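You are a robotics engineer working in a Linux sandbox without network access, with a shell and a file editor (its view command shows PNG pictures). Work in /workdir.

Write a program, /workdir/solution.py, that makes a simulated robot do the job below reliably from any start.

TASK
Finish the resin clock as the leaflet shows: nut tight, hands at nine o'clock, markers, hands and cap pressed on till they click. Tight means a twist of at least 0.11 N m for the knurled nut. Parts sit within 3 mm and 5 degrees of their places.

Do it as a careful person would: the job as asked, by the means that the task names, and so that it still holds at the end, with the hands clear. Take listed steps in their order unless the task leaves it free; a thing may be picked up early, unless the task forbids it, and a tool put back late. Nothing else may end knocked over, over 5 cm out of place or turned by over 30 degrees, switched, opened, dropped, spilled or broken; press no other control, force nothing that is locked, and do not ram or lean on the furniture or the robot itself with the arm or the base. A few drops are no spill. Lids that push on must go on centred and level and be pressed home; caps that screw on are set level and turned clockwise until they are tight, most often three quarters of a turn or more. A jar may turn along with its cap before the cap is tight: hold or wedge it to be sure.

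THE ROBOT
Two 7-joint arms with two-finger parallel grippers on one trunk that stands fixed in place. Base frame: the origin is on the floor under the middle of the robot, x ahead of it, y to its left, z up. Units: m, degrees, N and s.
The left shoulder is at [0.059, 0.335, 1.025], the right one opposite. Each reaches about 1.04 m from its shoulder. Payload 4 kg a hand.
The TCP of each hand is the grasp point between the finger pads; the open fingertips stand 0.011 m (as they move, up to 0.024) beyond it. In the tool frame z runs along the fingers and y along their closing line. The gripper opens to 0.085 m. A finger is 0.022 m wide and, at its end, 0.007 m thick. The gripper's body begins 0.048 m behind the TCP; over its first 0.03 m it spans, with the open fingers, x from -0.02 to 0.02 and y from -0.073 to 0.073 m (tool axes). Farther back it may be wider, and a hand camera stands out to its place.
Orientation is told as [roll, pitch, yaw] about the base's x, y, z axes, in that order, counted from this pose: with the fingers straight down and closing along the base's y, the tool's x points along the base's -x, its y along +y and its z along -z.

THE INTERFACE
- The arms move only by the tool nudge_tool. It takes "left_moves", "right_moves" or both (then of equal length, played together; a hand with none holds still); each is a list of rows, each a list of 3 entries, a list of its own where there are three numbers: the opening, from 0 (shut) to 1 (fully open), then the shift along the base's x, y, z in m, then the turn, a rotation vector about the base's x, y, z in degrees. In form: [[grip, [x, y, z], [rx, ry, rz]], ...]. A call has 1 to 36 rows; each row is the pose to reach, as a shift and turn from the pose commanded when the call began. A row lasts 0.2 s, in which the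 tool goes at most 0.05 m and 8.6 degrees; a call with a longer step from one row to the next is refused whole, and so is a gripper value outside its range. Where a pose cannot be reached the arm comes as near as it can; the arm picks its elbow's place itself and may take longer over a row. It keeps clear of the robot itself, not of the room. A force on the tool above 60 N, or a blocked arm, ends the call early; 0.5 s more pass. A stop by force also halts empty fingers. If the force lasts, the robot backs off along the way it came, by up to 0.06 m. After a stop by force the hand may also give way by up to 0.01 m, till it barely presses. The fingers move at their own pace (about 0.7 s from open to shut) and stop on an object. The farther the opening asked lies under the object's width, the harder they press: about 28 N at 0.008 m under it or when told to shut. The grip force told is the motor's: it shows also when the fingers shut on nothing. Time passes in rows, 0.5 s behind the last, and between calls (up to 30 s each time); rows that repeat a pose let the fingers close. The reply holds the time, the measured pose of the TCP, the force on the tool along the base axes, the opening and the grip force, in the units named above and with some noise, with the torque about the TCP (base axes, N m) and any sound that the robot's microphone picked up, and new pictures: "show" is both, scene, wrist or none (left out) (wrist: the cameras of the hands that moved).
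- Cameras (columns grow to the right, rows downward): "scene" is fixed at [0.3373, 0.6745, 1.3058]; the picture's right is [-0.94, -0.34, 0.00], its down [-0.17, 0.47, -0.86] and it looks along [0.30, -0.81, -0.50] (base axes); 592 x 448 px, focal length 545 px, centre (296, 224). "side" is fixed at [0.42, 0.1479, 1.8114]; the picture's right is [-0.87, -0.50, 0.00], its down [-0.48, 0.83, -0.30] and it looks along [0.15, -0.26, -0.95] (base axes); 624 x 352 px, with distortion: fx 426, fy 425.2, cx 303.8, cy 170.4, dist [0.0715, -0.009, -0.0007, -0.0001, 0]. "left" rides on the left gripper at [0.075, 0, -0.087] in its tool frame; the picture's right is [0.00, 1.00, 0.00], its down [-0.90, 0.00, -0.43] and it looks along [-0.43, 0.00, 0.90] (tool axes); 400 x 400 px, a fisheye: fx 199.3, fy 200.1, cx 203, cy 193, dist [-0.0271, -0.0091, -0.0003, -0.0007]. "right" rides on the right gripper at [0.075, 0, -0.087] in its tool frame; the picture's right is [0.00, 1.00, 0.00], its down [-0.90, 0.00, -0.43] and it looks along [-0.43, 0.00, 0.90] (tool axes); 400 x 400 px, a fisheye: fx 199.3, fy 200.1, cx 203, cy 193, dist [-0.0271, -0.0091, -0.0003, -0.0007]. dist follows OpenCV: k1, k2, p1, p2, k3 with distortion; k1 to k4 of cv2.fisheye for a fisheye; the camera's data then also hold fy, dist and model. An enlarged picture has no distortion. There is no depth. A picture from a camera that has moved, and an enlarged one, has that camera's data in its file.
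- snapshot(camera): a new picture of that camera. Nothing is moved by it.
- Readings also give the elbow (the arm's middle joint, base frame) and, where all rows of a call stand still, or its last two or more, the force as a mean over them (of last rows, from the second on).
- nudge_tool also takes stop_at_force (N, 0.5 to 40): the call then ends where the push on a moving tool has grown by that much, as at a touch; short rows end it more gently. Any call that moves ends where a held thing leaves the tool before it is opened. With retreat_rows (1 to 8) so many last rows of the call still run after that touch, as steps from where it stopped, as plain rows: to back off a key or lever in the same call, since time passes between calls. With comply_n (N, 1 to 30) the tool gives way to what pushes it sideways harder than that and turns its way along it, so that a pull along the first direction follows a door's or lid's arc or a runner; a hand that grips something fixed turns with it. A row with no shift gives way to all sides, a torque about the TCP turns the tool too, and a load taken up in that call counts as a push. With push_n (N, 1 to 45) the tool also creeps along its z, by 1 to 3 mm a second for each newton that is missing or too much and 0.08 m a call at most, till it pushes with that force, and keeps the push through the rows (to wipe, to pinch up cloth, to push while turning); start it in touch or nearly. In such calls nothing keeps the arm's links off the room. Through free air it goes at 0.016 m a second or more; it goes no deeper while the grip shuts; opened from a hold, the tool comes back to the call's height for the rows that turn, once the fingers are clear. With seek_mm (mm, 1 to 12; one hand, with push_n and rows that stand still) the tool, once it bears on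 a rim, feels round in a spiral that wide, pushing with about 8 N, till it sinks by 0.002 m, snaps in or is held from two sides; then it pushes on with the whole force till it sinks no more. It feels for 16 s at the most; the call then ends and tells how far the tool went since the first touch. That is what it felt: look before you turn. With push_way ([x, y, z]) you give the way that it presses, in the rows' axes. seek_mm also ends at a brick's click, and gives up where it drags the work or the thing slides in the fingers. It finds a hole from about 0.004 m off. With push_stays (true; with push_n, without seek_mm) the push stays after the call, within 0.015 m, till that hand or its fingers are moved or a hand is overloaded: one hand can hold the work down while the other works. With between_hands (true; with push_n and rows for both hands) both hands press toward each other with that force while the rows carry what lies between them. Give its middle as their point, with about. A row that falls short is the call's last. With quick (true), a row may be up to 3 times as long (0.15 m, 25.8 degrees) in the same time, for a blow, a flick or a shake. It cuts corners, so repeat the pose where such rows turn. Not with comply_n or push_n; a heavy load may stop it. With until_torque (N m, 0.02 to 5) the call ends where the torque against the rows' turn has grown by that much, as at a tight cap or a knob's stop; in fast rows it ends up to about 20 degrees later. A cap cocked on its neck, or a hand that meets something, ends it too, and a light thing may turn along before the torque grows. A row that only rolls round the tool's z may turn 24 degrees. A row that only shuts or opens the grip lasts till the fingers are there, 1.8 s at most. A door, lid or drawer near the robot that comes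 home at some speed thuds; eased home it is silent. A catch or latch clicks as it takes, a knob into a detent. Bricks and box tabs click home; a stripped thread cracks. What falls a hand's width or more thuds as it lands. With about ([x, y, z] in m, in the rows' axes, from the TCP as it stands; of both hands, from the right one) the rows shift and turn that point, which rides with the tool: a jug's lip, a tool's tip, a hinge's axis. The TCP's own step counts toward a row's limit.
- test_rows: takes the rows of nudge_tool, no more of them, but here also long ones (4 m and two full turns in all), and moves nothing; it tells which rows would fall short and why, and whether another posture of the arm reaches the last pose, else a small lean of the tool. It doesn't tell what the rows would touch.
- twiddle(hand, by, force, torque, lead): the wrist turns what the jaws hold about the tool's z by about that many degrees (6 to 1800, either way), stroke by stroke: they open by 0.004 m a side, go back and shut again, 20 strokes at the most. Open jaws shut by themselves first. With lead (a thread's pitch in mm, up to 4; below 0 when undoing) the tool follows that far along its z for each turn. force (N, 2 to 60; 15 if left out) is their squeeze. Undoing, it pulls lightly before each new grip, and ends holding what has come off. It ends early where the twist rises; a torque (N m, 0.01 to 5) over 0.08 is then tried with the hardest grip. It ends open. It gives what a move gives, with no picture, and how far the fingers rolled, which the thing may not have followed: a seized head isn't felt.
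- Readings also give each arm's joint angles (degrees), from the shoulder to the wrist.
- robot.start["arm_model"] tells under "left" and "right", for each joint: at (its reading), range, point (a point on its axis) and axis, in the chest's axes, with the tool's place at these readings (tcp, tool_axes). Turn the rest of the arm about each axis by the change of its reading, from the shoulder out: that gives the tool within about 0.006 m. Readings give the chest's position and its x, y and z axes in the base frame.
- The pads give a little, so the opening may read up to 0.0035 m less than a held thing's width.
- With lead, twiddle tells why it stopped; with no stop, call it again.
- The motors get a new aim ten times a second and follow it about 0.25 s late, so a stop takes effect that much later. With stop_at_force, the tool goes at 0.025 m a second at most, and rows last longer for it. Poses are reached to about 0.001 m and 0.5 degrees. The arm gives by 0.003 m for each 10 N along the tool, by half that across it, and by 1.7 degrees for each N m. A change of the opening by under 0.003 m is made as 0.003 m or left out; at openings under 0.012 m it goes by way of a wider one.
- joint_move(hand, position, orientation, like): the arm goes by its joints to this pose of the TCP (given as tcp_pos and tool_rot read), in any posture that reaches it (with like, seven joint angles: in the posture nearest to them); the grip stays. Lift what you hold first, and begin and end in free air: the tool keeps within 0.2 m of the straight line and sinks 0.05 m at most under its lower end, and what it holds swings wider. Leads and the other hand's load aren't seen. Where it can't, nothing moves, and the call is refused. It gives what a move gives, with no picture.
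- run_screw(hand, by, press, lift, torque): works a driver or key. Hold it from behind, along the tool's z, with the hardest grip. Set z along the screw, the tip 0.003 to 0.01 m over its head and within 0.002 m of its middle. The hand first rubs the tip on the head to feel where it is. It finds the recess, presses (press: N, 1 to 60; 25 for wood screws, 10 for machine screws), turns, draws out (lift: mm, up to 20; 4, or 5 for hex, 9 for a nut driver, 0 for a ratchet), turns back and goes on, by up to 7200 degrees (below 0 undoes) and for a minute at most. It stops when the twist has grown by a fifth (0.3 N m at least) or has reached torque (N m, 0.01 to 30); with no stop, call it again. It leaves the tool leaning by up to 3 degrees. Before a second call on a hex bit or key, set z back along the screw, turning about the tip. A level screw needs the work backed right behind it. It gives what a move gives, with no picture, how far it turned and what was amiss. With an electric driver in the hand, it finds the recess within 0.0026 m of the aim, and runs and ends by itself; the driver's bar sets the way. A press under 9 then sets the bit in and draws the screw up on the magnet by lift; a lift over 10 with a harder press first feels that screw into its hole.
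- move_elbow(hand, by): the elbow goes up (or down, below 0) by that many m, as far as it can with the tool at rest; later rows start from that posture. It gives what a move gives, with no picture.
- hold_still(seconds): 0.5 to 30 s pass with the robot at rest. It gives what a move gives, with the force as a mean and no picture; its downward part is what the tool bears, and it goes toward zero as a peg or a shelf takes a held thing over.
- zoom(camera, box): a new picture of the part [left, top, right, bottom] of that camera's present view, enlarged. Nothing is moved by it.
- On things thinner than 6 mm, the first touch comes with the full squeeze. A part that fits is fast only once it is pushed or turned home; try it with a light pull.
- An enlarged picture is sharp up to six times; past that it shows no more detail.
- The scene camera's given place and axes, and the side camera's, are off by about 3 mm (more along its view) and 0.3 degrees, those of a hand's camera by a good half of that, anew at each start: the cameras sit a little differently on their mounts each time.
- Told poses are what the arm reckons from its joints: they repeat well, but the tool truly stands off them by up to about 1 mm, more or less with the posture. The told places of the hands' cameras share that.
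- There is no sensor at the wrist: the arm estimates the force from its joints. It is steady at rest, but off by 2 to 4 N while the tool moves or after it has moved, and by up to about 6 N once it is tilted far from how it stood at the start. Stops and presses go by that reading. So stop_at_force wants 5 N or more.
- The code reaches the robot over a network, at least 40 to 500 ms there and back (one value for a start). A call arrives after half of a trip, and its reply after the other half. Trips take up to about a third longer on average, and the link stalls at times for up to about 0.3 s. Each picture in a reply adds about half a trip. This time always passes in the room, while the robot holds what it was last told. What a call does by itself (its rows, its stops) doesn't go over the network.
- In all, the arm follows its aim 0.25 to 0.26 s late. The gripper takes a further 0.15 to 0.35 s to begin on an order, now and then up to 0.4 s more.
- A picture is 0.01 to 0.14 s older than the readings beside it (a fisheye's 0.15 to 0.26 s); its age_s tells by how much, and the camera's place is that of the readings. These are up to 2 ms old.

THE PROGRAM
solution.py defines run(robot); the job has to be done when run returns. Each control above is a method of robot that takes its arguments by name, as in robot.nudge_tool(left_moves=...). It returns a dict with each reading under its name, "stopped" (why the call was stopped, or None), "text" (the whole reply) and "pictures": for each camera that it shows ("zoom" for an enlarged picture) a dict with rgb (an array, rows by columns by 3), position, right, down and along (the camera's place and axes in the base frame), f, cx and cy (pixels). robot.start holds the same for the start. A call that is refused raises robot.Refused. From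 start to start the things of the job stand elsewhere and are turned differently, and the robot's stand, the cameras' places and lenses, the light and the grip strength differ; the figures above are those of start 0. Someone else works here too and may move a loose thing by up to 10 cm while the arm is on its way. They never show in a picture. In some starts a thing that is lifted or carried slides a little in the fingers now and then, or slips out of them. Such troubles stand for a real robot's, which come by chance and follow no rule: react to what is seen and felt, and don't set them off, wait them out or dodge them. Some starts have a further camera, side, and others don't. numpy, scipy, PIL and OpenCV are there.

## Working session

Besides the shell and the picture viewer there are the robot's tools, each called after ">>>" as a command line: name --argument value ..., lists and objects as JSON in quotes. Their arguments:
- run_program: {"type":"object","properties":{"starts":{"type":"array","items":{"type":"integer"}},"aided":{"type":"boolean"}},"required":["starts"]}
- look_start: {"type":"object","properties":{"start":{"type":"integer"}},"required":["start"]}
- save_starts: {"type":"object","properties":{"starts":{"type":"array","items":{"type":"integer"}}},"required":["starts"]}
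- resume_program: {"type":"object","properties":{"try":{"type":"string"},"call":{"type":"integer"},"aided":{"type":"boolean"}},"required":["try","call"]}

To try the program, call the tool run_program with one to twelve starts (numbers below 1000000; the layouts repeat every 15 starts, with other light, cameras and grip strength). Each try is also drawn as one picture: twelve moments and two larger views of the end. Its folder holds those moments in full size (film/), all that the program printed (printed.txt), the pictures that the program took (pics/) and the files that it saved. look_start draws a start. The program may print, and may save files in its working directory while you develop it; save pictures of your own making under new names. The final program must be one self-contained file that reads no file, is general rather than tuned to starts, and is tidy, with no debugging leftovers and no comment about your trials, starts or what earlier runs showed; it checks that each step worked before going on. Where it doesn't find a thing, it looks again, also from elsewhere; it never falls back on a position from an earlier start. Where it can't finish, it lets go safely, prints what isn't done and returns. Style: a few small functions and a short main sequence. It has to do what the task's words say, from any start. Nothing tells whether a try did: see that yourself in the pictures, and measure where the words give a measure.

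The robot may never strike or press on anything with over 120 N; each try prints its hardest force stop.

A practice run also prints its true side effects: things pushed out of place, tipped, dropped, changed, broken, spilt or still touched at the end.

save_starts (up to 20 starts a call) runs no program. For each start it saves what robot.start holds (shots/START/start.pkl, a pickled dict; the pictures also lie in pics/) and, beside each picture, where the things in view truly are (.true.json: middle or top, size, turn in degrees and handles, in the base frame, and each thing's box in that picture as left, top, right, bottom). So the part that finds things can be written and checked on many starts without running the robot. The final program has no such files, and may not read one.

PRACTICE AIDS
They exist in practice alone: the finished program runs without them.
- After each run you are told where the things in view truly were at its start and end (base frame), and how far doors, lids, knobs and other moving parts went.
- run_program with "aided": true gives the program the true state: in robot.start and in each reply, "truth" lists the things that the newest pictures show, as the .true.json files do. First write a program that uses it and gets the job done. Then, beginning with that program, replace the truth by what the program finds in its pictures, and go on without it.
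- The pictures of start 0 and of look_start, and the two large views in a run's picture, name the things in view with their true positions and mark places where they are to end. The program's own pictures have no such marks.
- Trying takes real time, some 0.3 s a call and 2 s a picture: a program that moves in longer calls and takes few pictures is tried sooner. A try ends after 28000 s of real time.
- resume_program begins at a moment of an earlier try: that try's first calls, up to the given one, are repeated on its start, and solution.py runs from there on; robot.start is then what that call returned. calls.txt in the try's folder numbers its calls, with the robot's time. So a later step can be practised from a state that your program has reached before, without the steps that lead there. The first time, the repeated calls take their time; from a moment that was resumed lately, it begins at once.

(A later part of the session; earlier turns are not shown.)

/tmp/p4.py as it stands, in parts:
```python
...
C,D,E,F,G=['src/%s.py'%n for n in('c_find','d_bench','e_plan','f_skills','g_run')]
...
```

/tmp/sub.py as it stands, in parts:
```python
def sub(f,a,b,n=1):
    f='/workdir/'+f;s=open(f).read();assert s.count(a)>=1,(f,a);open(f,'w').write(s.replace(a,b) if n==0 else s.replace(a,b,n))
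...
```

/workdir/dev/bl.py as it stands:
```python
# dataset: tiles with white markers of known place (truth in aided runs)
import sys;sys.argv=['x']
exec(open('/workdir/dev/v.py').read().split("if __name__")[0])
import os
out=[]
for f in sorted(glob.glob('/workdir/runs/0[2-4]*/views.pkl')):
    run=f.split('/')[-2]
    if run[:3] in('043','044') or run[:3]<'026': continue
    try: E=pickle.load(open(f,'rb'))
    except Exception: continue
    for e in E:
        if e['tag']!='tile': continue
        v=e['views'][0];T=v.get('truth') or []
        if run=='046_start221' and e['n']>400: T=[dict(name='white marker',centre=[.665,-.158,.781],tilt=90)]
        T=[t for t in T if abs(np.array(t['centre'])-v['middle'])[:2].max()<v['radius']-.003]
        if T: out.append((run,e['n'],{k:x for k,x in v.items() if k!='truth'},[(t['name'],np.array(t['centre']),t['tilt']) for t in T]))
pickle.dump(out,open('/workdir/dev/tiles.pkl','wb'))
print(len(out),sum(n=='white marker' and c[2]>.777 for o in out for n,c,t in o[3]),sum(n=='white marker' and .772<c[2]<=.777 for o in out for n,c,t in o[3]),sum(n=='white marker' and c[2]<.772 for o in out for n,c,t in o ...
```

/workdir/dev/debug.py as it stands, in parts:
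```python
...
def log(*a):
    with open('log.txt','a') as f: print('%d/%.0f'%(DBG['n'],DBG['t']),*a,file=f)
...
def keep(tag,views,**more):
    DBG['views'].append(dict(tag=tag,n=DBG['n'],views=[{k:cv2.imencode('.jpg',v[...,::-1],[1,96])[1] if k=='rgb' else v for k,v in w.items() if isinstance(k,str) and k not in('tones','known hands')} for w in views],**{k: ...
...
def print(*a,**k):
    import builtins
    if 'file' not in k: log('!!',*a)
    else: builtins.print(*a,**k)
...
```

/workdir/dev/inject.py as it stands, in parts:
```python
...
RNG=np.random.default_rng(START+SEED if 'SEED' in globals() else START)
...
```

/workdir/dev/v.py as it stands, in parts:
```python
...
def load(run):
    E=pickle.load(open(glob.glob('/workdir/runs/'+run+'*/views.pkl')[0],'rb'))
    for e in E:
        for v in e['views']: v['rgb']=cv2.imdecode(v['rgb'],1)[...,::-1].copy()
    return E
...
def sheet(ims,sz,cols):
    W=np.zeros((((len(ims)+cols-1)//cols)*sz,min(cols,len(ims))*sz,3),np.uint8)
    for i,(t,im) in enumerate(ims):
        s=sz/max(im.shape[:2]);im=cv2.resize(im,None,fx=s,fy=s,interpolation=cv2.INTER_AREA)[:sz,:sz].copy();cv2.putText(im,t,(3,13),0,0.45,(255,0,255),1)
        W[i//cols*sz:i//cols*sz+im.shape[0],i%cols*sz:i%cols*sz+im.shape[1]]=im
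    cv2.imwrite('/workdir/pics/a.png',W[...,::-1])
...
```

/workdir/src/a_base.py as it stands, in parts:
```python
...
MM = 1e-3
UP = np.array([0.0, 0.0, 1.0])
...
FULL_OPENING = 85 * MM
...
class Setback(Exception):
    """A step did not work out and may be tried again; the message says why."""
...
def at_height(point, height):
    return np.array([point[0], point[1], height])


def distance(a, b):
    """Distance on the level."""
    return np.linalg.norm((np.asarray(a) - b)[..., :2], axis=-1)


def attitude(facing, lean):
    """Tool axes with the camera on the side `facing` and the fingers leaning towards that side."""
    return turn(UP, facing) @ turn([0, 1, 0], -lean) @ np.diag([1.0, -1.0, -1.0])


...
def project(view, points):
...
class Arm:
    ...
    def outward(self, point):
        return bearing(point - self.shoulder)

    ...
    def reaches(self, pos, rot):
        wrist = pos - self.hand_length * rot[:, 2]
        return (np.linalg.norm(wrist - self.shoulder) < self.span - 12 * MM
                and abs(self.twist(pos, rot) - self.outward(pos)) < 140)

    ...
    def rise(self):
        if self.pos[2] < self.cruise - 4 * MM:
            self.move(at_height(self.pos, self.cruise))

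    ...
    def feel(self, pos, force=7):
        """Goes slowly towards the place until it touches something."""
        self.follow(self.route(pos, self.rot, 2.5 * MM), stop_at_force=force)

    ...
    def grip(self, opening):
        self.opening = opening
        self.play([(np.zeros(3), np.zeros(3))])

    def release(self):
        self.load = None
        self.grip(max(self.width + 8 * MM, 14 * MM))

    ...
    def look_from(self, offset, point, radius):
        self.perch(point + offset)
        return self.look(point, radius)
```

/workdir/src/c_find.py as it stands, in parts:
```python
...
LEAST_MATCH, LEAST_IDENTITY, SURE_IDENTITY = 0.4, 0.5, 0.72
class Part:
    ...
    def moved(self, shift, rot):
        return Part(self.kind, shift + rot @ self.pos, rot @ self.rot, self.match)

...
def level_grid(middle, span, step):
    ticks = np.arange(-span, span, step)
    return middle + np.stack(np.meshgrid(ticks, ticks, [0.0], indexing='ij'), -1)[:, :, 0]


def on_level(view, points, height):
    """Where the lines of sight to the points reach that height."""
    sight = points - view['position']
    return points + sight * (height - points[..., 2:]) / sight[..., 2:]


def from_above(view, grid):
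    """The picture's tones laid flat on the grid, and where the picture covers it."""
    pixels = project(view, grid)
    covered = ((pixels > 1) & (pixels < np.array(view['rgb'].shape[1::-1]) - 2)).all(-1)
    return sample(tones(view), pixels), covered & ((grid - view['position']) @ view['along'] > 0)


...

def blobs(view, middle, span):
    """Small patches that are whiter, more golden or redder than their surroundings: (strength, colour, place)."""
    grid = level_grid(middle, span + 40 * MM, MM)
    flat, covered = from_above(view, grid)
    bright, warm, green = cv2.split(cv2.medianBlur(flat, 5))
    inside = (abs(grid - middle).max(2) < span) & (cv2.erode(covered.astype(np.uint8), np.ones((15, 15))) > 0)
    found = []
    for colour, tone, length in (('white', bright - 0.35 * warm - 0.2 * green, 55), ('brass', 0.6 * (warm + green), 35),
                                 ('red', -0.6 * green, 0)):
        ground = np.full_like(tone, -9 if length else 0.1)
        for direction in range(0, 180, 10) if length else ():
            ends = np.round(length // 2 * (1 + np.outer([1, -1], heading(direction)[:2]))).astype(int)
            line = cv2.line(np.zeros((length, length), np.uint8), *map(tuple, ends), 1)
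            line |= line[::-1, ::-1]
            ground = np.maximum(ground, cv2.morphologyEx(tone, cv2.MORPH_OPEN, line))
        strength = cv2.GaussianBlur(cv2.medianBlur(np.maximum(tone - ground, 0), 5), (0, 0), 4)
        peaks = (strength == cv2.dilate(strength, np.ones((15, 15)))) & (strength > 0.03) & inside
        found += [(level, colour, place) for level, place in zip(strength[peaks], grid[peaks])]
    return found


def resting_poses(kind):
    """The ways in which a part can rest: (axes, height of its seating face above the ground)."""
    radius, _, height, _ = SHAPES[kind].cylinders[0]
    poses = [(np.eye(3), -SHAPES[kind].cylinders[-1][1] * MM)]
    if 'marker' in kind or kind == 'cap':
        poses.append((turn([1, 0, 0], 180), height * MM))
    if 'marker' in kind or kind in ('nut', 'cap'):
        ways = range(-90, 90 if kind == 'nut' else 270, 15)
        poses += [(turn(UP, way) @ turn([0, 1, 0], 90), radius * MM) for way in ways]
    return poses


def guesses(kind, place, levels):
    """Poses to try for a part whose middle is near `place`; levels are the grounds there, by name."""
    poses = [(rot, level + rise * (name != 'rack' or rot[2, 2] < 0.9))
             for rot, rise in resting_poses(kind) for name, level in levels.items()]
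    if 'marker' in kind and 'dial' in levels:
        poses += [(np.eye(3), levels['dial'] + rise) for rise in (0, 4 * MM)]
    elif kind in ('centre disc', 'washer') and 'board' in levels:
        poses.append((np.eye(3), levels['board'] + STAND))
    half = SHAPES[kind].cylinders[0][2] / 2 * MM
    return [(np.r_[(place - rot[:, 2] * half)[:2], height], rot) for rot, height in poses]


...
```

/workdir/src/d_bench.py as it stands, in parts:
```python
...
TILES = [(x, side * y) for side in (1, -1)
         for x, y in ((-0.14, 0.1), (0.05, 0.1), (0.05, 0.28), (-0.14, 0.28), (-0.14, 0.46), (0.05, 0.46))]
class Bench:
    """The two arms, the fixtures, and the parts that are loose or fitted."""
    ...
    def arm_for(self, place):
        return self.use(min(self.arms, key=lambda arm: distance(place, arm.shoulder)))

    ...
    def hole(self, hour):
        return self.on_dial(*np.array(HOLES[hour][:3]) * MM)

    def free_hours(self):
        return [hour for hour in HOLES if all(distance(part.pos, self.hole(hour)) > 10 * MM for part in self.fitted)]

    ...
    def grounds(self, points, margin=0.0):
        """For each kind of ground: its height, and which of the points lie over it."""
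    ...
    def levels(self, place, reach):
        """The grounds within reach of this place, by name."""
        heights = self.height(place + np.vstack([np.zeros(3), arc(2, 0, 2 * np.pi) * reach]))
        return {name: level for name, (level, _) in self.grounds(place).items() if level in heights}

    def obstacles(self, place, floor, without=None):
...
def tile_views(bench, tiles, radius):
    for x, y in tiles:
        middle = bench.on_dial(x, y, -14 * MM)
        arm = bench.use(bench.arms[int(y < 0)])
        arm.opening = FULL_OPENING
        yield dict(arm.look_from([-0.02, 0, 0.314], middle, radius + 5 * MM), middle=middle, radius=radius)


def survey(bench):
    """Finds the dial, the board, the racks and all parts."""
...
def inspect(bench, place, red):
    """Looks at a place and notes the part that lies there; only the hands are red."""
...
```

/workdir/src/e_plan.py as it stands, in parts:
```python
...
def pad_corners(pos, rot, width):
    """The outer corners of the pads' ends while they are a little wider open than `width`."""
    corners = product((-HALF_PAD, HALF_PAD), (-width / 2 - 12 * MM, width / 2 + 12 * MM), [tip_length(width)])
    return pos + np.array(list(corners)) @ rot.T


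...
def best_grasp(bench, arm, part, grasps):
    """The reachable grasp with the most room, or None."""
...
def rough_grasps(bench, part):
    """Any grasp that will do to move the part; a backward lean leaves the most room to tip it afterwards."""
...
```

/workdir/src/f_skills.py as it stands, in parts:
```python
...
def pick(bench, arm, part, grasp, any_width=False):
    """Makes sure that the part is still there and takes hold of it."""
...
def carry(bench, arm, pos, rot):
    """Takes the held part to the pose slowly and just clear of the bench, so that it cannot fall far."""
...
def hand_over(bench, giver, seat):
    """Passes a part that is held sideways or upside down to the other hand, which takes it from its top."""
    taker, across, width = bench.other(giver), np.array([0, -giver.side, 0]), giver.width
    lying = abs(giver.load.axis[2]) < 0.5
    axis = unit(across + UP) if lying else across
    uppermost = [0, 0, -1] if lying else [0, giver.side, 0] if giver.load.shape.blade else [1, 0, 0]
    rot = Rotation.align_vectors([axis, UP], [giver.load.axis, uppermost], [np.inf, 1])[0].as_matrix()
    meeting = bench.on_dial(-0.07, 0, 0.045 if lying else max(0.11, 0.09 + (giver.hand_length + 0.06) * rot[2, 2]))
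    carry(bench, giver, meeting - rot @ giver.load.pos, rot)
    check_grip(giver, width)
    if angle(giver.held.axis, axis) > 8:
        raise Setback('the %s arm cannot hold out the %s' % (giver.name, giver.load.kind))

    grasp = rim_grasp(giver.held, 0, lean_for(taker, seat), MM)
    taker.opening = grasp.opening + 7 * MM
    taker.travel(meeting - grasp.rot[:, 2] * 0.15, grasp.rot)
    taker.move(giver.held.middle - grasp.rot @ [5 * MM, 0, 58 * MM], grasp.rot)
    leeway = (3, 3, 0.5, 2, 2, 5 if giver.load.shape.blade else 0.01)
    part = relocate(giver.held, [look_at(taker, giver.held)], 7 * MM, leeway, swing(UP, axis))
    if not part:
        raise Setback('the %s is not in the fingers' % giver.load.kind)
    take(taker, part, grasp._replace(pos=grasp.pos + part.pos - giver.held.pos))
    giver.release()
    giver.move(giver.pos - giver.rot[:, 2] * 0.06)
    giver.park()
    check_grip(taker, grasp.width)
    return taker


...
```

```bash
cd /workdir
python3 - <<'E'
exec(open('/workdir/dev/sub.py').read())
sub('src/f_skills.py',"""    if not part:
        raise Setback('the %s is not in the fingers' % giver.load.kind)
""","""    if not part or part.match < (LEAST_IDENTITY if part.shape.blade else 0.6):
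        raise Setback('the %s has slid in the fingers' % giver.load.kind)
""")
sub('src/c_find.py',"""    if 'marker' in kind and 'dial' in levels:
        poses += [(np.eye(3), levels['dial'] + rise) for rise in (0, 4 * MM)]
""","""    if 'marker' in kind and 'hole' in levels:
        poses += [(np.eye(3), levels['hole'] + rise) for rise in (0, 4 * MM)]
""")
sub('src/d_bench.py',"""        return {name: level for name, (level, _) in self.grounds(place).items() if level in heights}
""","""        levels = {name: level for name, (level, _) in self.grounds(place).items() if level in heights}
        if any(distance(place, self.hole(hour)) < 10 * MM for hour in self.free_hours()):
            levels['hole'] = levels.pop('dial')
        return levels
""")
E
grep -n "levels" src/*.py | grep -v "^src/c_find" | cut -c1-150
cat > dev/e3.py <<'E'
def experiment(robot):
    b=Bench(robot);survey(b)
    arm=b.arm_for(b.dial);arm.opening=FULL_OPENING
    grid=level_grid(b.dial,0.125,MM)
    fl=[from_above(arm.look_from(o,b.dial,0.15),grid)[0] for o in([-.04,.1,.3],[-.04,-.1,.3],[-.1,0,.3])]
    bright,warm,green=cv2.split(np.min(fl,0)*[1,0,0]+np.median(fl,0)*[0,1,1])
    white=cv2.GaussianBlur(bright-abs(warm),(0,0),2);white-=cv2.GaussianBlur(white,(0,0),12)
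    sand=warm>0.2
    taken=[b.dial]
    def spot(kind):
        d=np.min([distance(grid,t) for t in taken],0);ok=(d>0.036)&(distance(grid,b.dial)<0.118)
        score=white+RNG.random(white.shape)*0.4 if kind=='white marker' else sand*(RNG.random()<.6)+RNG.random(white.shape)
        p=grid[ok][score[ok].argmax()]+np.r_[RNG.normal(size=2)*2*MM,0];taken.append(p);return p
    insp=globals()['inspect'];globals()['inspect']=lambda *a:True
    for part in sorted([p for p in b.loose if p.kind in('white marker','brass marker','nut','cap')],key=lambda p:p.kind!='white marker'):
        s=spot(part.kind);globals()['clear_spot']=lambda *a:s
        try:
            arm=b.arm_for(part.pos);g=best_grasp(b,arm,part,rough_grasps(b,part))
            if not g: continue
            pick(b,arm,part,g,True)
            rot=attitude(arm.outward(s)+RNG.uniform(-70,70),22)
            if not arm.reaches(s+UP*.04,rot): rot=attitude(arm.outward(s),25)
            skin=arm.load.moved(np.zeros(3),rot).skin()
            pos=at_height(s-(skin.min(0)+skin.max(0))/2,s[2]-np.vstack([skin,pad_corners(np.zeros(3),rot,arm.width)])[:,2].min())
            carry(b,arm,pos+UP*22*MM,rot);arm.feel(pos,6);arm.release();arm.rise()
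        except Setback as e:
            log('!!',e);arm.load=None;arm.grip(.04);arm.rise()
    globals()['inspect']=insp
    T={}
    for tiles,r in((TILES,.11),(np.array(TILES)*[1,1.16]+[.02,0],.15),([(-.07,0),(0,.01),(-.03,.07),(.05,-.06)],.14)):
        for v in tile_views(b,[t for t in tiles if abs(t[1])<.2],r):
            keep('tile',[v]);T.update({(t['name'],*np.round(t['centre'],2)):t for t in v['truth']})
    b.loose=[];b.last_seen=b.dial
    for t in T.values():
        if t['centre'][2]>.772 and distance(t['centre'],b.dial)<.13:
            inspect(b,np.array(t['centre'])+np.r_[RNG.normal(size=2)*2*MM,0],False)
E
./build.sh d "dev/inject.py dev/e3.py"
```

```text
src/b_vision.py:59:            out, levels = heading(np.degrees(flank)), (np.arange(count) + 0.5) * (top - rounding - bottom) / count
src/b_vision.py:60:            add(radius * out + np.outer(bottom + levels, UP), UP, out)
src/d_bench.py:73:    def levels(self, place, reach):
src/d_bench.py:76:        levels = {name: level for name, (level, _) in self.grounds(place).items() if level in heights}
src/d_bench.py:78:            levels['hole'] = levels.pop('dial')
src/d_bench.py:79:        return levels
src/d_bench.py:216:    part = identify(views, place, kinds, bench.levels(place, 14 * MM), False)
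src/d_bench.py:219:        leaning = identify(views, place, lost, bench.levels(place, 25 * MM), True)
src/d_bench.py:230:    levels = {rise: seat[2] + rise * MM for rise in range(0, 8, 2)}
src/d_bench.py:231:    fits = [identify(views, seat, {kind: 1}, levels, leaning) for leaning in (False, True)]
src/e_plan.py:58:    levels = list(bench.levels(part.middle, 4 * MM).values())
src/e_plan.py:59:    return max((level for level in levels if level < top + 4 * MM), default=min(levels))
1903 solution.py
```

>>> run_program --starts '[221,208,215,13,28,36]' --aided true

```text
start 221: the program ran to its end; ended at 795 s after 405 calls; force stops 0; side effects: none; picture: runs/047_start221/film.png
truly, at the start (base frame, m): centre disc middle [0.785, 0.08, 0.762], turned -90.0 degrees; brass washer middle [0.785, 0.15, 0.761], turned -90.0 degrees; brass marker middle [0.589, -0.567, 0.75], turned -117.0 degrees; brass marker middle [0.63, -0.435, 0.766], turned -90.0 degrees; brass marker middle [0.583, -0.395, 0.762], turned 111.0 degrees; brass marker middle [0.554, -0.299, 0.762], turned -50.0 degrees; white marker middle [0.695, 0.075, 0.765], turned -90.0 degrees; white marker middle [0.695, 0.125, 0.765], turned -90.0 degrees; white marker middle [0.695, 0.175, 0.765], turned -90.0 degrees; white marker middle [0.657, 0.316, 0.749], turned 148.0 degrees; white marker middle [0.594, 0.074, 0.759], turned 160.0 degrees; white marker middle [0.534, 0.113, 0.747], turned -83.0 degrees; white marker middle [0.54, 0.191, 0.749], turned 53.0 degrees; white marker middle [0.654, 0.193, 0.759], turned 19.0 degrees; knurled nut middle [0.736, 0.213, 0.756], turned -151.0 degrees; hour hand middle [0.705, -0.374, 0.763], turned 90.0 degrees
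truly, at the end (base frame, m): centre disc middle [0.785, 0.08, 0.762], turned -90.0 degrees; brass washer middle [0.785, 0.15, 0.761], turned -90.0 degrees; brass marker middle [0.679, -0.202, 0.784], turned -131.0 degrees; brass marker middle [0.641, -0.096, 0.784], turned 140.0 degrees; brass marker middle [0.649, -0.046, 0.784], turned -94.0 degrees; brass marker middle [0.68, -0.067, 0.784], turned 78.0 degrees; white marker middle [0.757, -0.097, 0.781], turned 72.0 degrees; white marker middle [0.719, -0.206, 0.781], turned 20.0 degrees; white marker middle [0.753, -0.176, 0.781], turned -122.0 degrees; white marker middle [0.802, -0.077, 0.783], turned -101.0 degrees; white marker middle [0.781, -0.124, 0.781], turned 62.0 degrees; white marker middle [0.728, -0.052, 0.781], turned -125.0 degrees; white marker middle [0.702, -0.169, 0.781], turned 80.0 degrees; white marker middle [0.723, -0.164, 0.781], turned 158.0 degrees; knurled nut middle [0.736, 0.213, 0.756], turned -151.0 degrees; hour hand middle [0.705, -0.374, 0.763], turned 90.0 degrees

start 208: the program ran to its end; ended at 793 s after 413 calls; force stops 0; side effects: none; picture: runs/047_start208/film.png
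truly, at the start (base frame, m): 
truly, at the end (base frame, m): centre disc middle [0.785, 0.08, 0.762], turned -90.0 degrees; brass washer middle [0.785, 0.15, 0.761], turned -90.0 degrees; brass marker middle [0.658, -0.157, 0.784], turned -170.0 degrees; brass marker middle [0.64, -0.124, 0.784], turned -57.0 degrees; brass marker middle [0.682, -0.107, 0.784], turned -55.0 degrees; brass marker middle [0.673, -0.087, 0.784], turned 139.0 degrees; white marker middle [0.762, -0.115, 0.781], turned 60.0 degrees; white marker middle [0.814, -0.117, 0.781], turned 44.0 degrees; white marker middle [0.731, -0.212, 0.781], turned -52.0 degrees; white marker middle [0.733, -0.168, 0.781], turned 142.0 degrees; white marker middle [0.823, -0.185, 0.781], turned -11.0 degrees; white marker middle [0.718, -0.172, 0.781], turned -39.0 degrees; white marker middle [0.731, -0.046, 0.781], turned 47.0 degrees; white marker middle [0.792, -0.068, 0.781], turned 48.0 degrees; knurled nut middle [0.624, -0.112, 0.778], turned 108.0 degrees; hour hand middle [0.705, -0.374, 0.763], turned 90.0 degrees

start 215: the program ran to its end; ended at 840 s after 414 calls; force stops 0; side effects: none; picture: runs/047_start215/film.png
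truly, at the start (base frame, m): centre disc middle [0.785, 0.13, 0.762], turned -90.0 degrees; brass washer middle [0.785, 0.2, 0.761], turned -90.0 degrees; brass marker middle [0.563, -0.498, 0.75], turned -176.0 degrees; brass marker middle [0.653, -0.383, 0.762], turned -170.0 degrees; brass marker middle [0.604, -0.277, 0.762], turned 83.0 degrees; brass marker middle [0.531, -0.239, 0.75], turned -135.0 degrees; white marker middle [0.695, 0.125, 0.765], turned -90.0 degrees; white marker middle [0.695, 0.175, 0.765], turned -90.0 degrees; white marker middle [0.749, 0.242, 0.759], turned 2.0 degrees; white marker middle [0.759, 0.305, 0.759], turned 101.0 degrees; white marker middle [0.572, 0.128, 0.759], turned -66.0 degrees; white marker middle [0.592, 0.194, 0.759], turned -117.0 degrees; white marker middle [0.66, 0.24, 0.759], turned 0.0 degrees; white marker middle [0.61, 0.345, 0.749], turned -24.0 degrees; knurled nut middle [0.751, 0.39, 0.744], turned 20.0 degrees; hour hand middle [0.705, -0.324, 0.763], turned 90.0 degrees
truly, at the end (base frame, m): centre disc middle [0.785, 0.13, 0.762], turned -90.0 degrees; brass washer middle [0.785, 0.2, 0.761], turned -90.0 degrees; brass marker middle [0.62, -0.092, 0.784], turned -11.0 degrees; brass marker middle [0.8, -0.167, 0.784], turned 162.0 degrees; brass marker middle [0.637, -0.062, 0.784], turned 70.0 degrees; brass marker middle [0.678, 0.0, 0.784], turned -42.0 degrees; white marker middle [0.809, -0.081, 0.781], turned 65.0 degrees; white marker middle [0.755, -0.133, 0.781], turned 59.0 degrees; white marker middle [0.731, -0.163, 0.781], turned -124.0 degrees; white marker middle [0.734, 0.002, 0.781], turned -113.0 degrees; white marker middle [0.779, -0.065, 0.781], turned 37.0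 degrees; white marker middle [0.765, -0.185, 0.781], turned 161.0 degrees; white marker middle [0.796, -0.019, 0.781], turned -93.0 degrees; white marker middle [0.725, -0.131, 0.783], turned -134.0 degrees; knurled nut middle [0.659, -0.149, 0.778], turned -16.0 degrees; hour hand middle [0.705, -0.324, 0.763], turned 90.0 degrees

start 13: the program ran to its end; ended at 765 s after 401 calls; force stops 0; side effects: none; picture: runs/047_start13/film.png
truly, at the start (base frame, m): 
truly, at the end (base frame, m): centre disc middle [0.785, 0.08, 0.762], turned -90.0 degrees; brass washer middle [0.785, 0.15, 0.761], turned -90.0 degrees; brass marker middle [0.653, -0.108, 0.784], turned 121.0 degrees; brass marker middle [0.666, -0.173, 0.784], turned -6.0 degrees; brass marker middle [0.678, -0.028, 0.784], turned -9.0 degrees; brass marker middle [0.691, -0.08, 0.784], turned -61.0 degrees; white marker middle [0.76, -0.161, 0.781], turned -121.0 degrees; white marker middle [0.81, -0.114, 0.781], turned -109.0 degrees; white marker middle [0.777, -0.13, 0.781], turned -46.0 degrees; white marker middle [0.717, -0.174, 0.781], turned -10.0 degrees; white marker middle [0.73, -0.22, 0.781], turned -125.0 degrees; white marker middle [0.734, -0.053, 0.781], turned -16.0 degrees; white marker middle [0.735, -0.171, 0.781], turned -75.0 degrees; white marker middle [0.798, -0.071, 0.781], turned 49.0 degrees; knurled nut middle [0.774, 0.246, 0.756], turned 133.0 degrees; hour hand middle [0.705, -0.374, 0.763], turned 90.0 degrees

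start 28: the program ran to its end; ended at 828 s after 402 calls; force stops 0; side effects: none; picture: runs/047_start28/film.png
truly, at the start (base frame, m): 
truly, at the end (base frame, m): centre disc middle [0.785, 0.08, 0.762], turned -90.0 degrees; brass washer middle [0.785, 0.15, 0.761], turned -90.0 degrees; brass marker middle [0.83, -0.183, 0.784], turned -100.0 degrees; brass marker middle [0.641, -0.067, 0.784], turned -88.0 degrees; brass marker middle [0.634, -0.171, 0.784], turned -103.0 degrees; brass marker middle [0.637, -0.112, 0.784], turned 150.0 degrees; white marker middle [0.795, -0.084, 0.781], turned 102.0 degrees; white marker middle [0.917, -0.081, 0.747], turned -123.0 degrees; white marker middle [0.779, -0.118, 0.781], turned -45.0 degrees; white marker middle [0.795, -0.101, 0.781], turned -80.0 degrees; white marker middle [0.652, -0.327, 0.759], turned -95.0 degrees; white marker middle [0.731, -0.051, 0.781], turned -34.0 degrees; white marker middle [0.717, -0.179, 0.781], turned 38.0 degrees; white marker middle [0.793, -0.066, 0.781], turned 47.0 degrees; knurled nut middle [0.667, -0.201, 0.778], turned 116.0 degrees; hour hand middle [0.705, -0.374, 0.763], turned 90.0 degrees

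start 36: the program ran to its end; ended at 797 s after 374 calls; force stops 0; side effects: none; picture: runs/047_start36/film.png
truly, at the start (base frame, m): centre disc middle [0.785, 0.03, 0.762], turned -90.0 degrees; brass washer middle [0.785, 0.1, 0.761], turned -90.0 degrees; brass marker middle [0.56, -0.548, 0.762], turned -132.0 degrees; brass marker middle [0.573, -0.503, 0.762], turned 175.0 degrees; brass marker middle [0.557, -0.431, 0.762], turned -110.0 degrees; brass marker middle [0.568, -0.309, 0.762], turned 61.0 degrees; white marker middle [0.695, 0.025, 0.765], turned -90.0 degrees; white marker middle [0.673, 0.063, 0.759], turned 98.0 degrees; white marker middle [0.665, 0.122, 0.759], turned -61.0 degrees; white marker middle [0.695, 0.175, 0.765], turned -90.0 degrees; white marker middle [0.535, -0.044, 0.749], turned -102.0 degrees; white marker middle [0.656, 0.04, 0.759], turned -69.0 degrees; white marker middle [0.604, 0.113, 0.759], turned -94.0 degrees; white marker middle [0.58, 0.203, 0.759], turned 100.0 degrees; knurled nut middle [0.757, 0.196, 0.756], turned -159.0 degrees; hour hand middle [0.705, -0.424, 0.763], turned 90.0 degrees
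truly, at the end (base frame, m): centre disc middle [0.785, 0.03, 0.762], turned -90.0 degrees; brass washer middle [0.785, 0.1, 0.761], turned -90.0 degrees; brass marker middle [0.627, -0.217, 0.784], turned -64.0 degrees; brass marker middle [0.637, -0.244, 0.784], turned 13.0 degrees; brass marker middle [0.655, -0.093, 0.784], turned -45.0 degrees; brass marker middle [0.666, -0.135, 0.784], turned 82.0 degrees; white marker middle [0.761, -0.16, 0.781], turned 68.0 degrees; white marker middle [0.673, 0.063, 0.759], turned 98.0 degrees; white marker middle [0.735, -0.095, 0.781], turned -111.0 degrees; white marker middle [0.75, -0.187, 0.781], turned -112.0 degrees; white marker middle [0.519, -0.1, 0.75], turned -102.0 degrees; white marker middle [0.656, 0.04, 0.759], turned -69.0 degrees; white marker middle [0.799, -0.129, 0.781], turned -136.0 degrees; white marker middle [0.723, -0.233, 0.781], turned 63.0 degrees; knurled nut middle [0.645, -0.167, 0.778], turned 177.0 degrees; hour hand middle [0.705, -0.424, 0.763], turned 90.0 degrees
```

```bash
cd /workdir; python3 dev/bl.py; grep -h "identify\|!!\|CRASH" runs/047*/log.txt | awk -F/ '$1>300' | grep -v LEAN | grep -c identify; for f in runs/047*/log.txt; do awk -F/ '$1>290' $f | grep "BAD\|!!\|CRASH\|None" | sed "s|^|${f:14:3} |" | cut -c1-170; done
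cat > dev/bl2.py <<'E'
import sys;A=sys.argv[1:];sys.argv=['x']
exec(open('/workdir/dev/v.py').read().split("if __name__")[0])
import time
D=pickle.load(open('/workdir/dev/tiles.pkl','rb'))
rng=np.random.default_rng(0)
hard=[d for d in D if d[0][:3] in('047','046') and d[1]>200 or any(c[2]>.777 and 'marker' in n for n,c,t in d[3])]
rest=[d for d in D if not any(d is h for h in hard)];rest=[rest[i] for i in rng.permutation(len(rest))[:int(A[0]) if A else 120]]
def evaluate(blobs,data):
    S={};F=[]
    for run,n,v,T in data:
        v=dict(v,rgb=cv2.imdecode(v['rgb'],1)[...,::-1].copy())
        B=blobs(v,v['middle'],v['radius'])
        false=[]
        for s,c,pl in B:
            if c!='red' and not any(distance(on_level(v,pl,cen[2]),cen)<(.03 if 'disc' in nm else .016) for nm,cen,t in T): false.append((s,c))
        F.append([sum(s>th and c==col for s,c in false) for col in('white','brass') for th in(.06,.11)])
        for nm,cen,t in T:
            if 'hand' in nm or 'disc' in nm: continue
            px=project(v,cen)
            if (px<12).any() or (px>388).any(): continue
            cols=('white',) if 'white' in nm else ('white','brass') if 'washer' in nm else ('brass',)
            s=max([s for s,c,pl in B if c in cols and distance(on_level(v,pl,cen[2]),cen)<.011],default=0)
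            rank=sum(f>s and c in cols for f,c in false)
            S.setdefault((nm,'dial' if cen[2]>.777 else 'fitted' if cen[2]>.772 else 'bench'),[]).append((s,rank,run,n,cen))
    for k in sorted(S):
        s=np.array([x[0] for x in S[k]]);r=np.array([x[1] for x in S[k]])
        if len(s)>8: print('  %-13s %-6s n%4d >.11 %.2f >.09 %.2f >.06 %.2f med %.2f rank<3 %.2f <8 %.2f'%(*k,len(s),(s>.11).mean(),(s>.09).mean(),(s>.06).mean(),np.median(s),((r<3)&(s>0)).mean(),((r<8)&(s>0)).mean()))
    print('  false/tile white .06 .11, brass .06 .11',np.mean(F,0).round(1))
    return S
SRC=open('/workdir/src/c_find.py').read();SRC=SRC[SRC.index('def blobs'):SRC.index('def resting_poses')]
def variant(*subs):
    s=SRC
    for a,b in subs: assert a in s,a;s=s.replace(a,b)
    g=dict(globals());exec(s,g);return g['blobs']
E
cat > /tmp/t.py <<'E'
exec(open('/workdir/dev/bl2.py').read())
print(len(hard),len(rest))
for name,b in [('old',variant())]+[('open%d'%k,variant(("        ground = np.full_like","        if colour=='white': tone=cv2.morphologyEx(tone,cv2.MORPH_OPEN,cv2.getStructuringElement(cv2.MORPH_ELLIPSE,(%d,%d)))\n        ground = np.full_like"%(k,k)))) for k in(7,9)]:
    t=time.time();print(name,'hard');evaluate(b,hard);print(name,'rest',time.time()-t);evaluate(b,rest)
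E
timeout 550 python3 /tmp/t.py 80
```

```text
931 289 415 1028
71
208 373/712 identify LEAN [ 686.5 -113.6] brass marker [ 681.6 -105.0  780.4]L78/t16 m0.53 truth:brass marker err[-0.3  2.5 -1.6] tilt180 BAD
215 301/585 !! stopped in row 10 (right hand): the held thing left the tool; the commanded pose is now the measured one
28/ 362/715 identify [ 831.1 -182.8] brass marker [ 830.1 -183.5  776.2]U m0.70 truth:brass marker err[ 0.1 -0.5 -5.8] tilt180 BAD
84 80
old hard
  brass marker  dial   n 152 >.11 0.96 >.09 0.96 >.06 0.96 med 0.58 rank<3 0.95 <8 0.96
  brass marker  fitted n  10 >.11 1.00 >.09 1.00 >.06 1.00 med 1.35 rank<3 1.00 <8 1.00
  knurled nut   dial   n  25 >.11 0.60 >.09 0.68 >.06 0.72 med 0.34 rank<3 0.52 <8 0.76
  white marker  bench  n  10 >.11 1.00 >.09 1.00 >.06 1.00 med 0.34 rank<3 0.90 <8 1.00
  white marker  dial   n 286 >.11 0.84 >.09 0.87 >.06 0.88 med 0.25 rank<3 0.78 <8 0.88
  false/tile white .06 .11, brass .06 .11 [7.6 3.1 5.  3.2]
old rest 4.6925859451293945
  brass marker  bench  n  39 >.11 1.00 >.09 1.00 >.06 1.00 med 0.67 rank<3 1.00 <8 1.00
  brass marker  fitted n  10 >.11 0.90 >.09 0.90 >.06 0.90 med 1.00 rank<3 0.90 <8 0.90
  brass washer  bench  n  11 >.11 1.00 >.09 1.00 >.06 1.00 med 0.57 rank<3 1.00 <8 1.00
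  brass washer  dial   n  14 >.11 0.57 >.09 0.64 >.06 0.71 med 0.45 rank<3 0.57 <8 0.64
  knurled nut   bench  n  18 >.11 0.94 >.09 0.94 >.06 1.00 med 0.51 rank<3 1.00 <8 1.00
  knurled nut   dial   n  12 >.11 0.50 >.09 0.58 >.06 0.67 med 0.18 rank<3 0.58 <8 0.67
  white marker  bench  n  96 >.11 0.89 >.09 0.89 >.06 0.89 med 0.35 rank<3 0.89 <8 0.89
  white marker  fitted n  12 >.11 0.75 >.09 0.75 >.06 0.75 med 0.37 rank<3 0.75 <8 0.75
  false/tile white .06 .11, brass .06 .11 [3.7 1.4 2.6 1.3]
open7 hard
  brass marker  dial   n 152 >.11 0.96 >.09 0.96 >.06 0.96 med 0.58 rank<3 0.95 <8 0.96
  brass marker  fitted n  10 >.11 1.00 >.09 1.00 >.06 1.00 med 1.35 rank<3 1.00 <8 1.00
  knurled nut   dial   n  25 >.11 0.60 >.09 0.68 >.06 0.72 med 0.34 rank<3 0.52 <8 0.76
  white marker  bench  n  10 >.11 1.00 >.09 1.00 >.06 1.00 med 0.31 rank<3 0.90 <8 1.00
  white marker  dial   n 286 >.11 0.84 >.09 0.87 >.06 0.88 med 0.24 rank<3 0.81 <8 0.89
  false/tile white .06 .11, brass .06 .11 [4.2 1.9 5.  3.2]
open7 rest 4.607296705245972
  brass marker  bench  n  39 >.11 1.00 >.09 1.00 >.06 1.00 med 0.67 rank<3 1.00 <8 1.00
  brass marker  fitted n  10 >.11 0.90 >.09 0.90 >.06 0.90 med 1.00 rank<3 0.90 <8 0.90
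  brass washer  bench  n  11 >.11 1.00 >.09 1.00 >.06 1.00 med 0.57 rank<3 1.00 <8 1.00
  brass washer  dial   n  14 >.11 0.57 >.09 0.64 >.06 0.71 med 0.45 rank<3 0.57 <8 0.64
  knurled nut   bench  n  18 >.11 0.94 >.09 0.94 >.06 1.00 med 0.51 rank<3 1.00 <8 1.00
  knurled nut   dial   n  12 >.11 0.50 >.09 0.58 >.06 0.67 med 0.18 rank<3 0.58 <8 0.67
  white marker  bench  n  96 >.11 0.86 >.09 0.86 >.06 0.89 med 0.33 rank<3 0.89 <8 0.89
  white marker  fitted n  12 >.11 0.75 >.09 0.75 >.06 0.75 med 0.36 rank<3 0.75 <8 0.75
  false/tile white .06 .11, brass .06 .11 [2.  0.7 2.6 1.3]
open9 hard
  brass marker  dial   n 152 >.11 0.96 >.09 0.96 >.06 0.96 med 0.58 rank<3 0.95 <8 0.96
  brass marker  fitted n  10 >.11 1.00 >.09 1.00 >.06 1.00 med 1.35 rank<3 1.00 <8 1.00
  knurled nut   dial   n  25 >.11 0.60 >.09 0.68 >.06 0.72 med 0.34 rank<3 0.52 <8 0.76
  white marker  bench  n  10 >.11 0.90 >.09 0.90 >.06 1.00 med 0.28 rank<3 0.90 <8 1.00
  white marker  dial   n 286 >.11 0.82 >.09 0.84 >.06 0.87 med 0.23 rank<3 0.84 <8 0.88
  false/tile white .06 .11, brass .06 .11 [2.7 1.1 5.  3.2]
open9 rest 4.6005189418792725
  brass marker  bench  n  39 >.11 1.00 >.09 1.00 >.06 1.00 med 0.67 rank<3 1.00 <8 1.00
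  brass marker  fitted n  10 >.11 0.90 >.09 0.90 >.06 0.90 med 1.00 rank<3 0.90 <8 0.90
  brass washer  bench  n  11 >.11 1.00 >.09 1.00 >.06 1.00 med 0.57 rank<3 1.00 <8 1.00
  brass washer  dial   n  14 >.11 0.57 >.09 0.64 >.06 0.71 med 0.45 rank<3 0.64 <8 0.71
  knurled nut   bench  n  18 >.11 0.94 >.09 0.94 >.06 1.00 med 0.51 rank<3 1.00 <8 1.00
  knurled nut   dial   n  12 >.11 0.50 >.09 0.58 >.06 0.67 med 0.18 rank<3 0.58 <8 0.67
  white marker  bench  n  96 >.11 0.85 >.09 0.85 >.06 0.86 med 0.29 rank<3 0.85 <8 0.86
  white marker  fitted n  12 >.11 0.75 >.09 0.75 >.06 0.75 med 0.35 rank<3 0.75 <8 0.75
  false/tile white .06 .11, brass .06 .11 [1.  0.2 2.6 1.3]
```

```bash
cd /workdir; cat > /tmp/t.py <<'E'
exec(open('/workdir/dev/bl2.py').read())
b=variant(("        ground = np.full_like","        if colour=='white': tone=cv2.morphologyEx(tone,cv2.MORPH_OPEN,cv2.getStructuringElement(cv2.MORPH_ELLIPSE,(7,7)))\n        ground = np.full_like"))
more=[d for d in D if any(c[2]>.772 and ('washer' in n or 'nut' in n) for n,c,t in d[3]) and not any(d is h for h in hard)][::3]
S=evaluate(b,hard+more);ims=[]
V={(r,n):v for r,n,v,T in D}
for k in S:
    if k[1]!='bench':
        miss=[x for x in S[k] if x[0]<.09];print(k,len(miss))
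        for s,rank,run,n,cen in miss[:40 if 'white' in k[0] else 9]:
            v=V[run,n];im=cv2.imdecode(v['rgb'],1)[...,::-1];px=project(v,cen)
            ims.append(('%s %.2f'%(k[0][:7],s),cv2.resize(cv2.getRectSubPix(im,(90,90),tuple(px)),(130,130))))
sheet(ims[:96],130,12)
E
timeout 550 python3 /tmp/t.py 80
```

```text
  brass marker  bench  n  19 >.11 1.00 >.09 1.00 >.06 1.00 med 0.67 rank<3 1.00 <8 1.00
  brass marker  dial   n 152 >.11 0.96 >.09 0.96 >.06 0.96 med 0.58 rank<3 0.95 <8 0.96
  brass marker  fitted n  51 >.11 0.98 >.09 0.98 >.06 0.98 med 1.15 rank<3 0.98 <8 0.98
  brass washer  dial   n  42 >.11 0.52 >.09 0.57 >.06 0.62 med 0.12 rank<3 0.40 <8 0.52
  brass washer  fitted n  12 >.11 1.00 >.09 1.00 >.06 1.00 med 0.87 rank<3 1.00 <8 1.00
  knurled nut   dial   n  64 >.11 0.53 >.09 0.59 >.06 0.64 med 0.13 rank<3 0.48 <8 0.67
  white marker  bench  n  35 >.11 0.94 >.09 0.94 >.06 0.94 med 0.33 rank<3 0.91 <8 0.94
  white marker  dial   n 286 >.11 0.84 >.09 0.87 >.06 0.88 med 0.24 rank<3 0.81 <8 0.89
  white marker  fitted n  80 >.11 0.91 >.09 0.93 >.06 0.93 med 0.39 rank<3 0.90 <8 0.93
  false/tile white .06 .11, brass .06 .11 [4.7 2.  5.3 3. ]
('brass marker', 'fitted') 1
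('white marker', 'dial') 38
('brass marker', 'dial') 6
('white marker', 'fitted') 6
('knurled nut', 'dial') 26
('brass washer', 'dial') 18
('brass washer', 'fitted') 0
```

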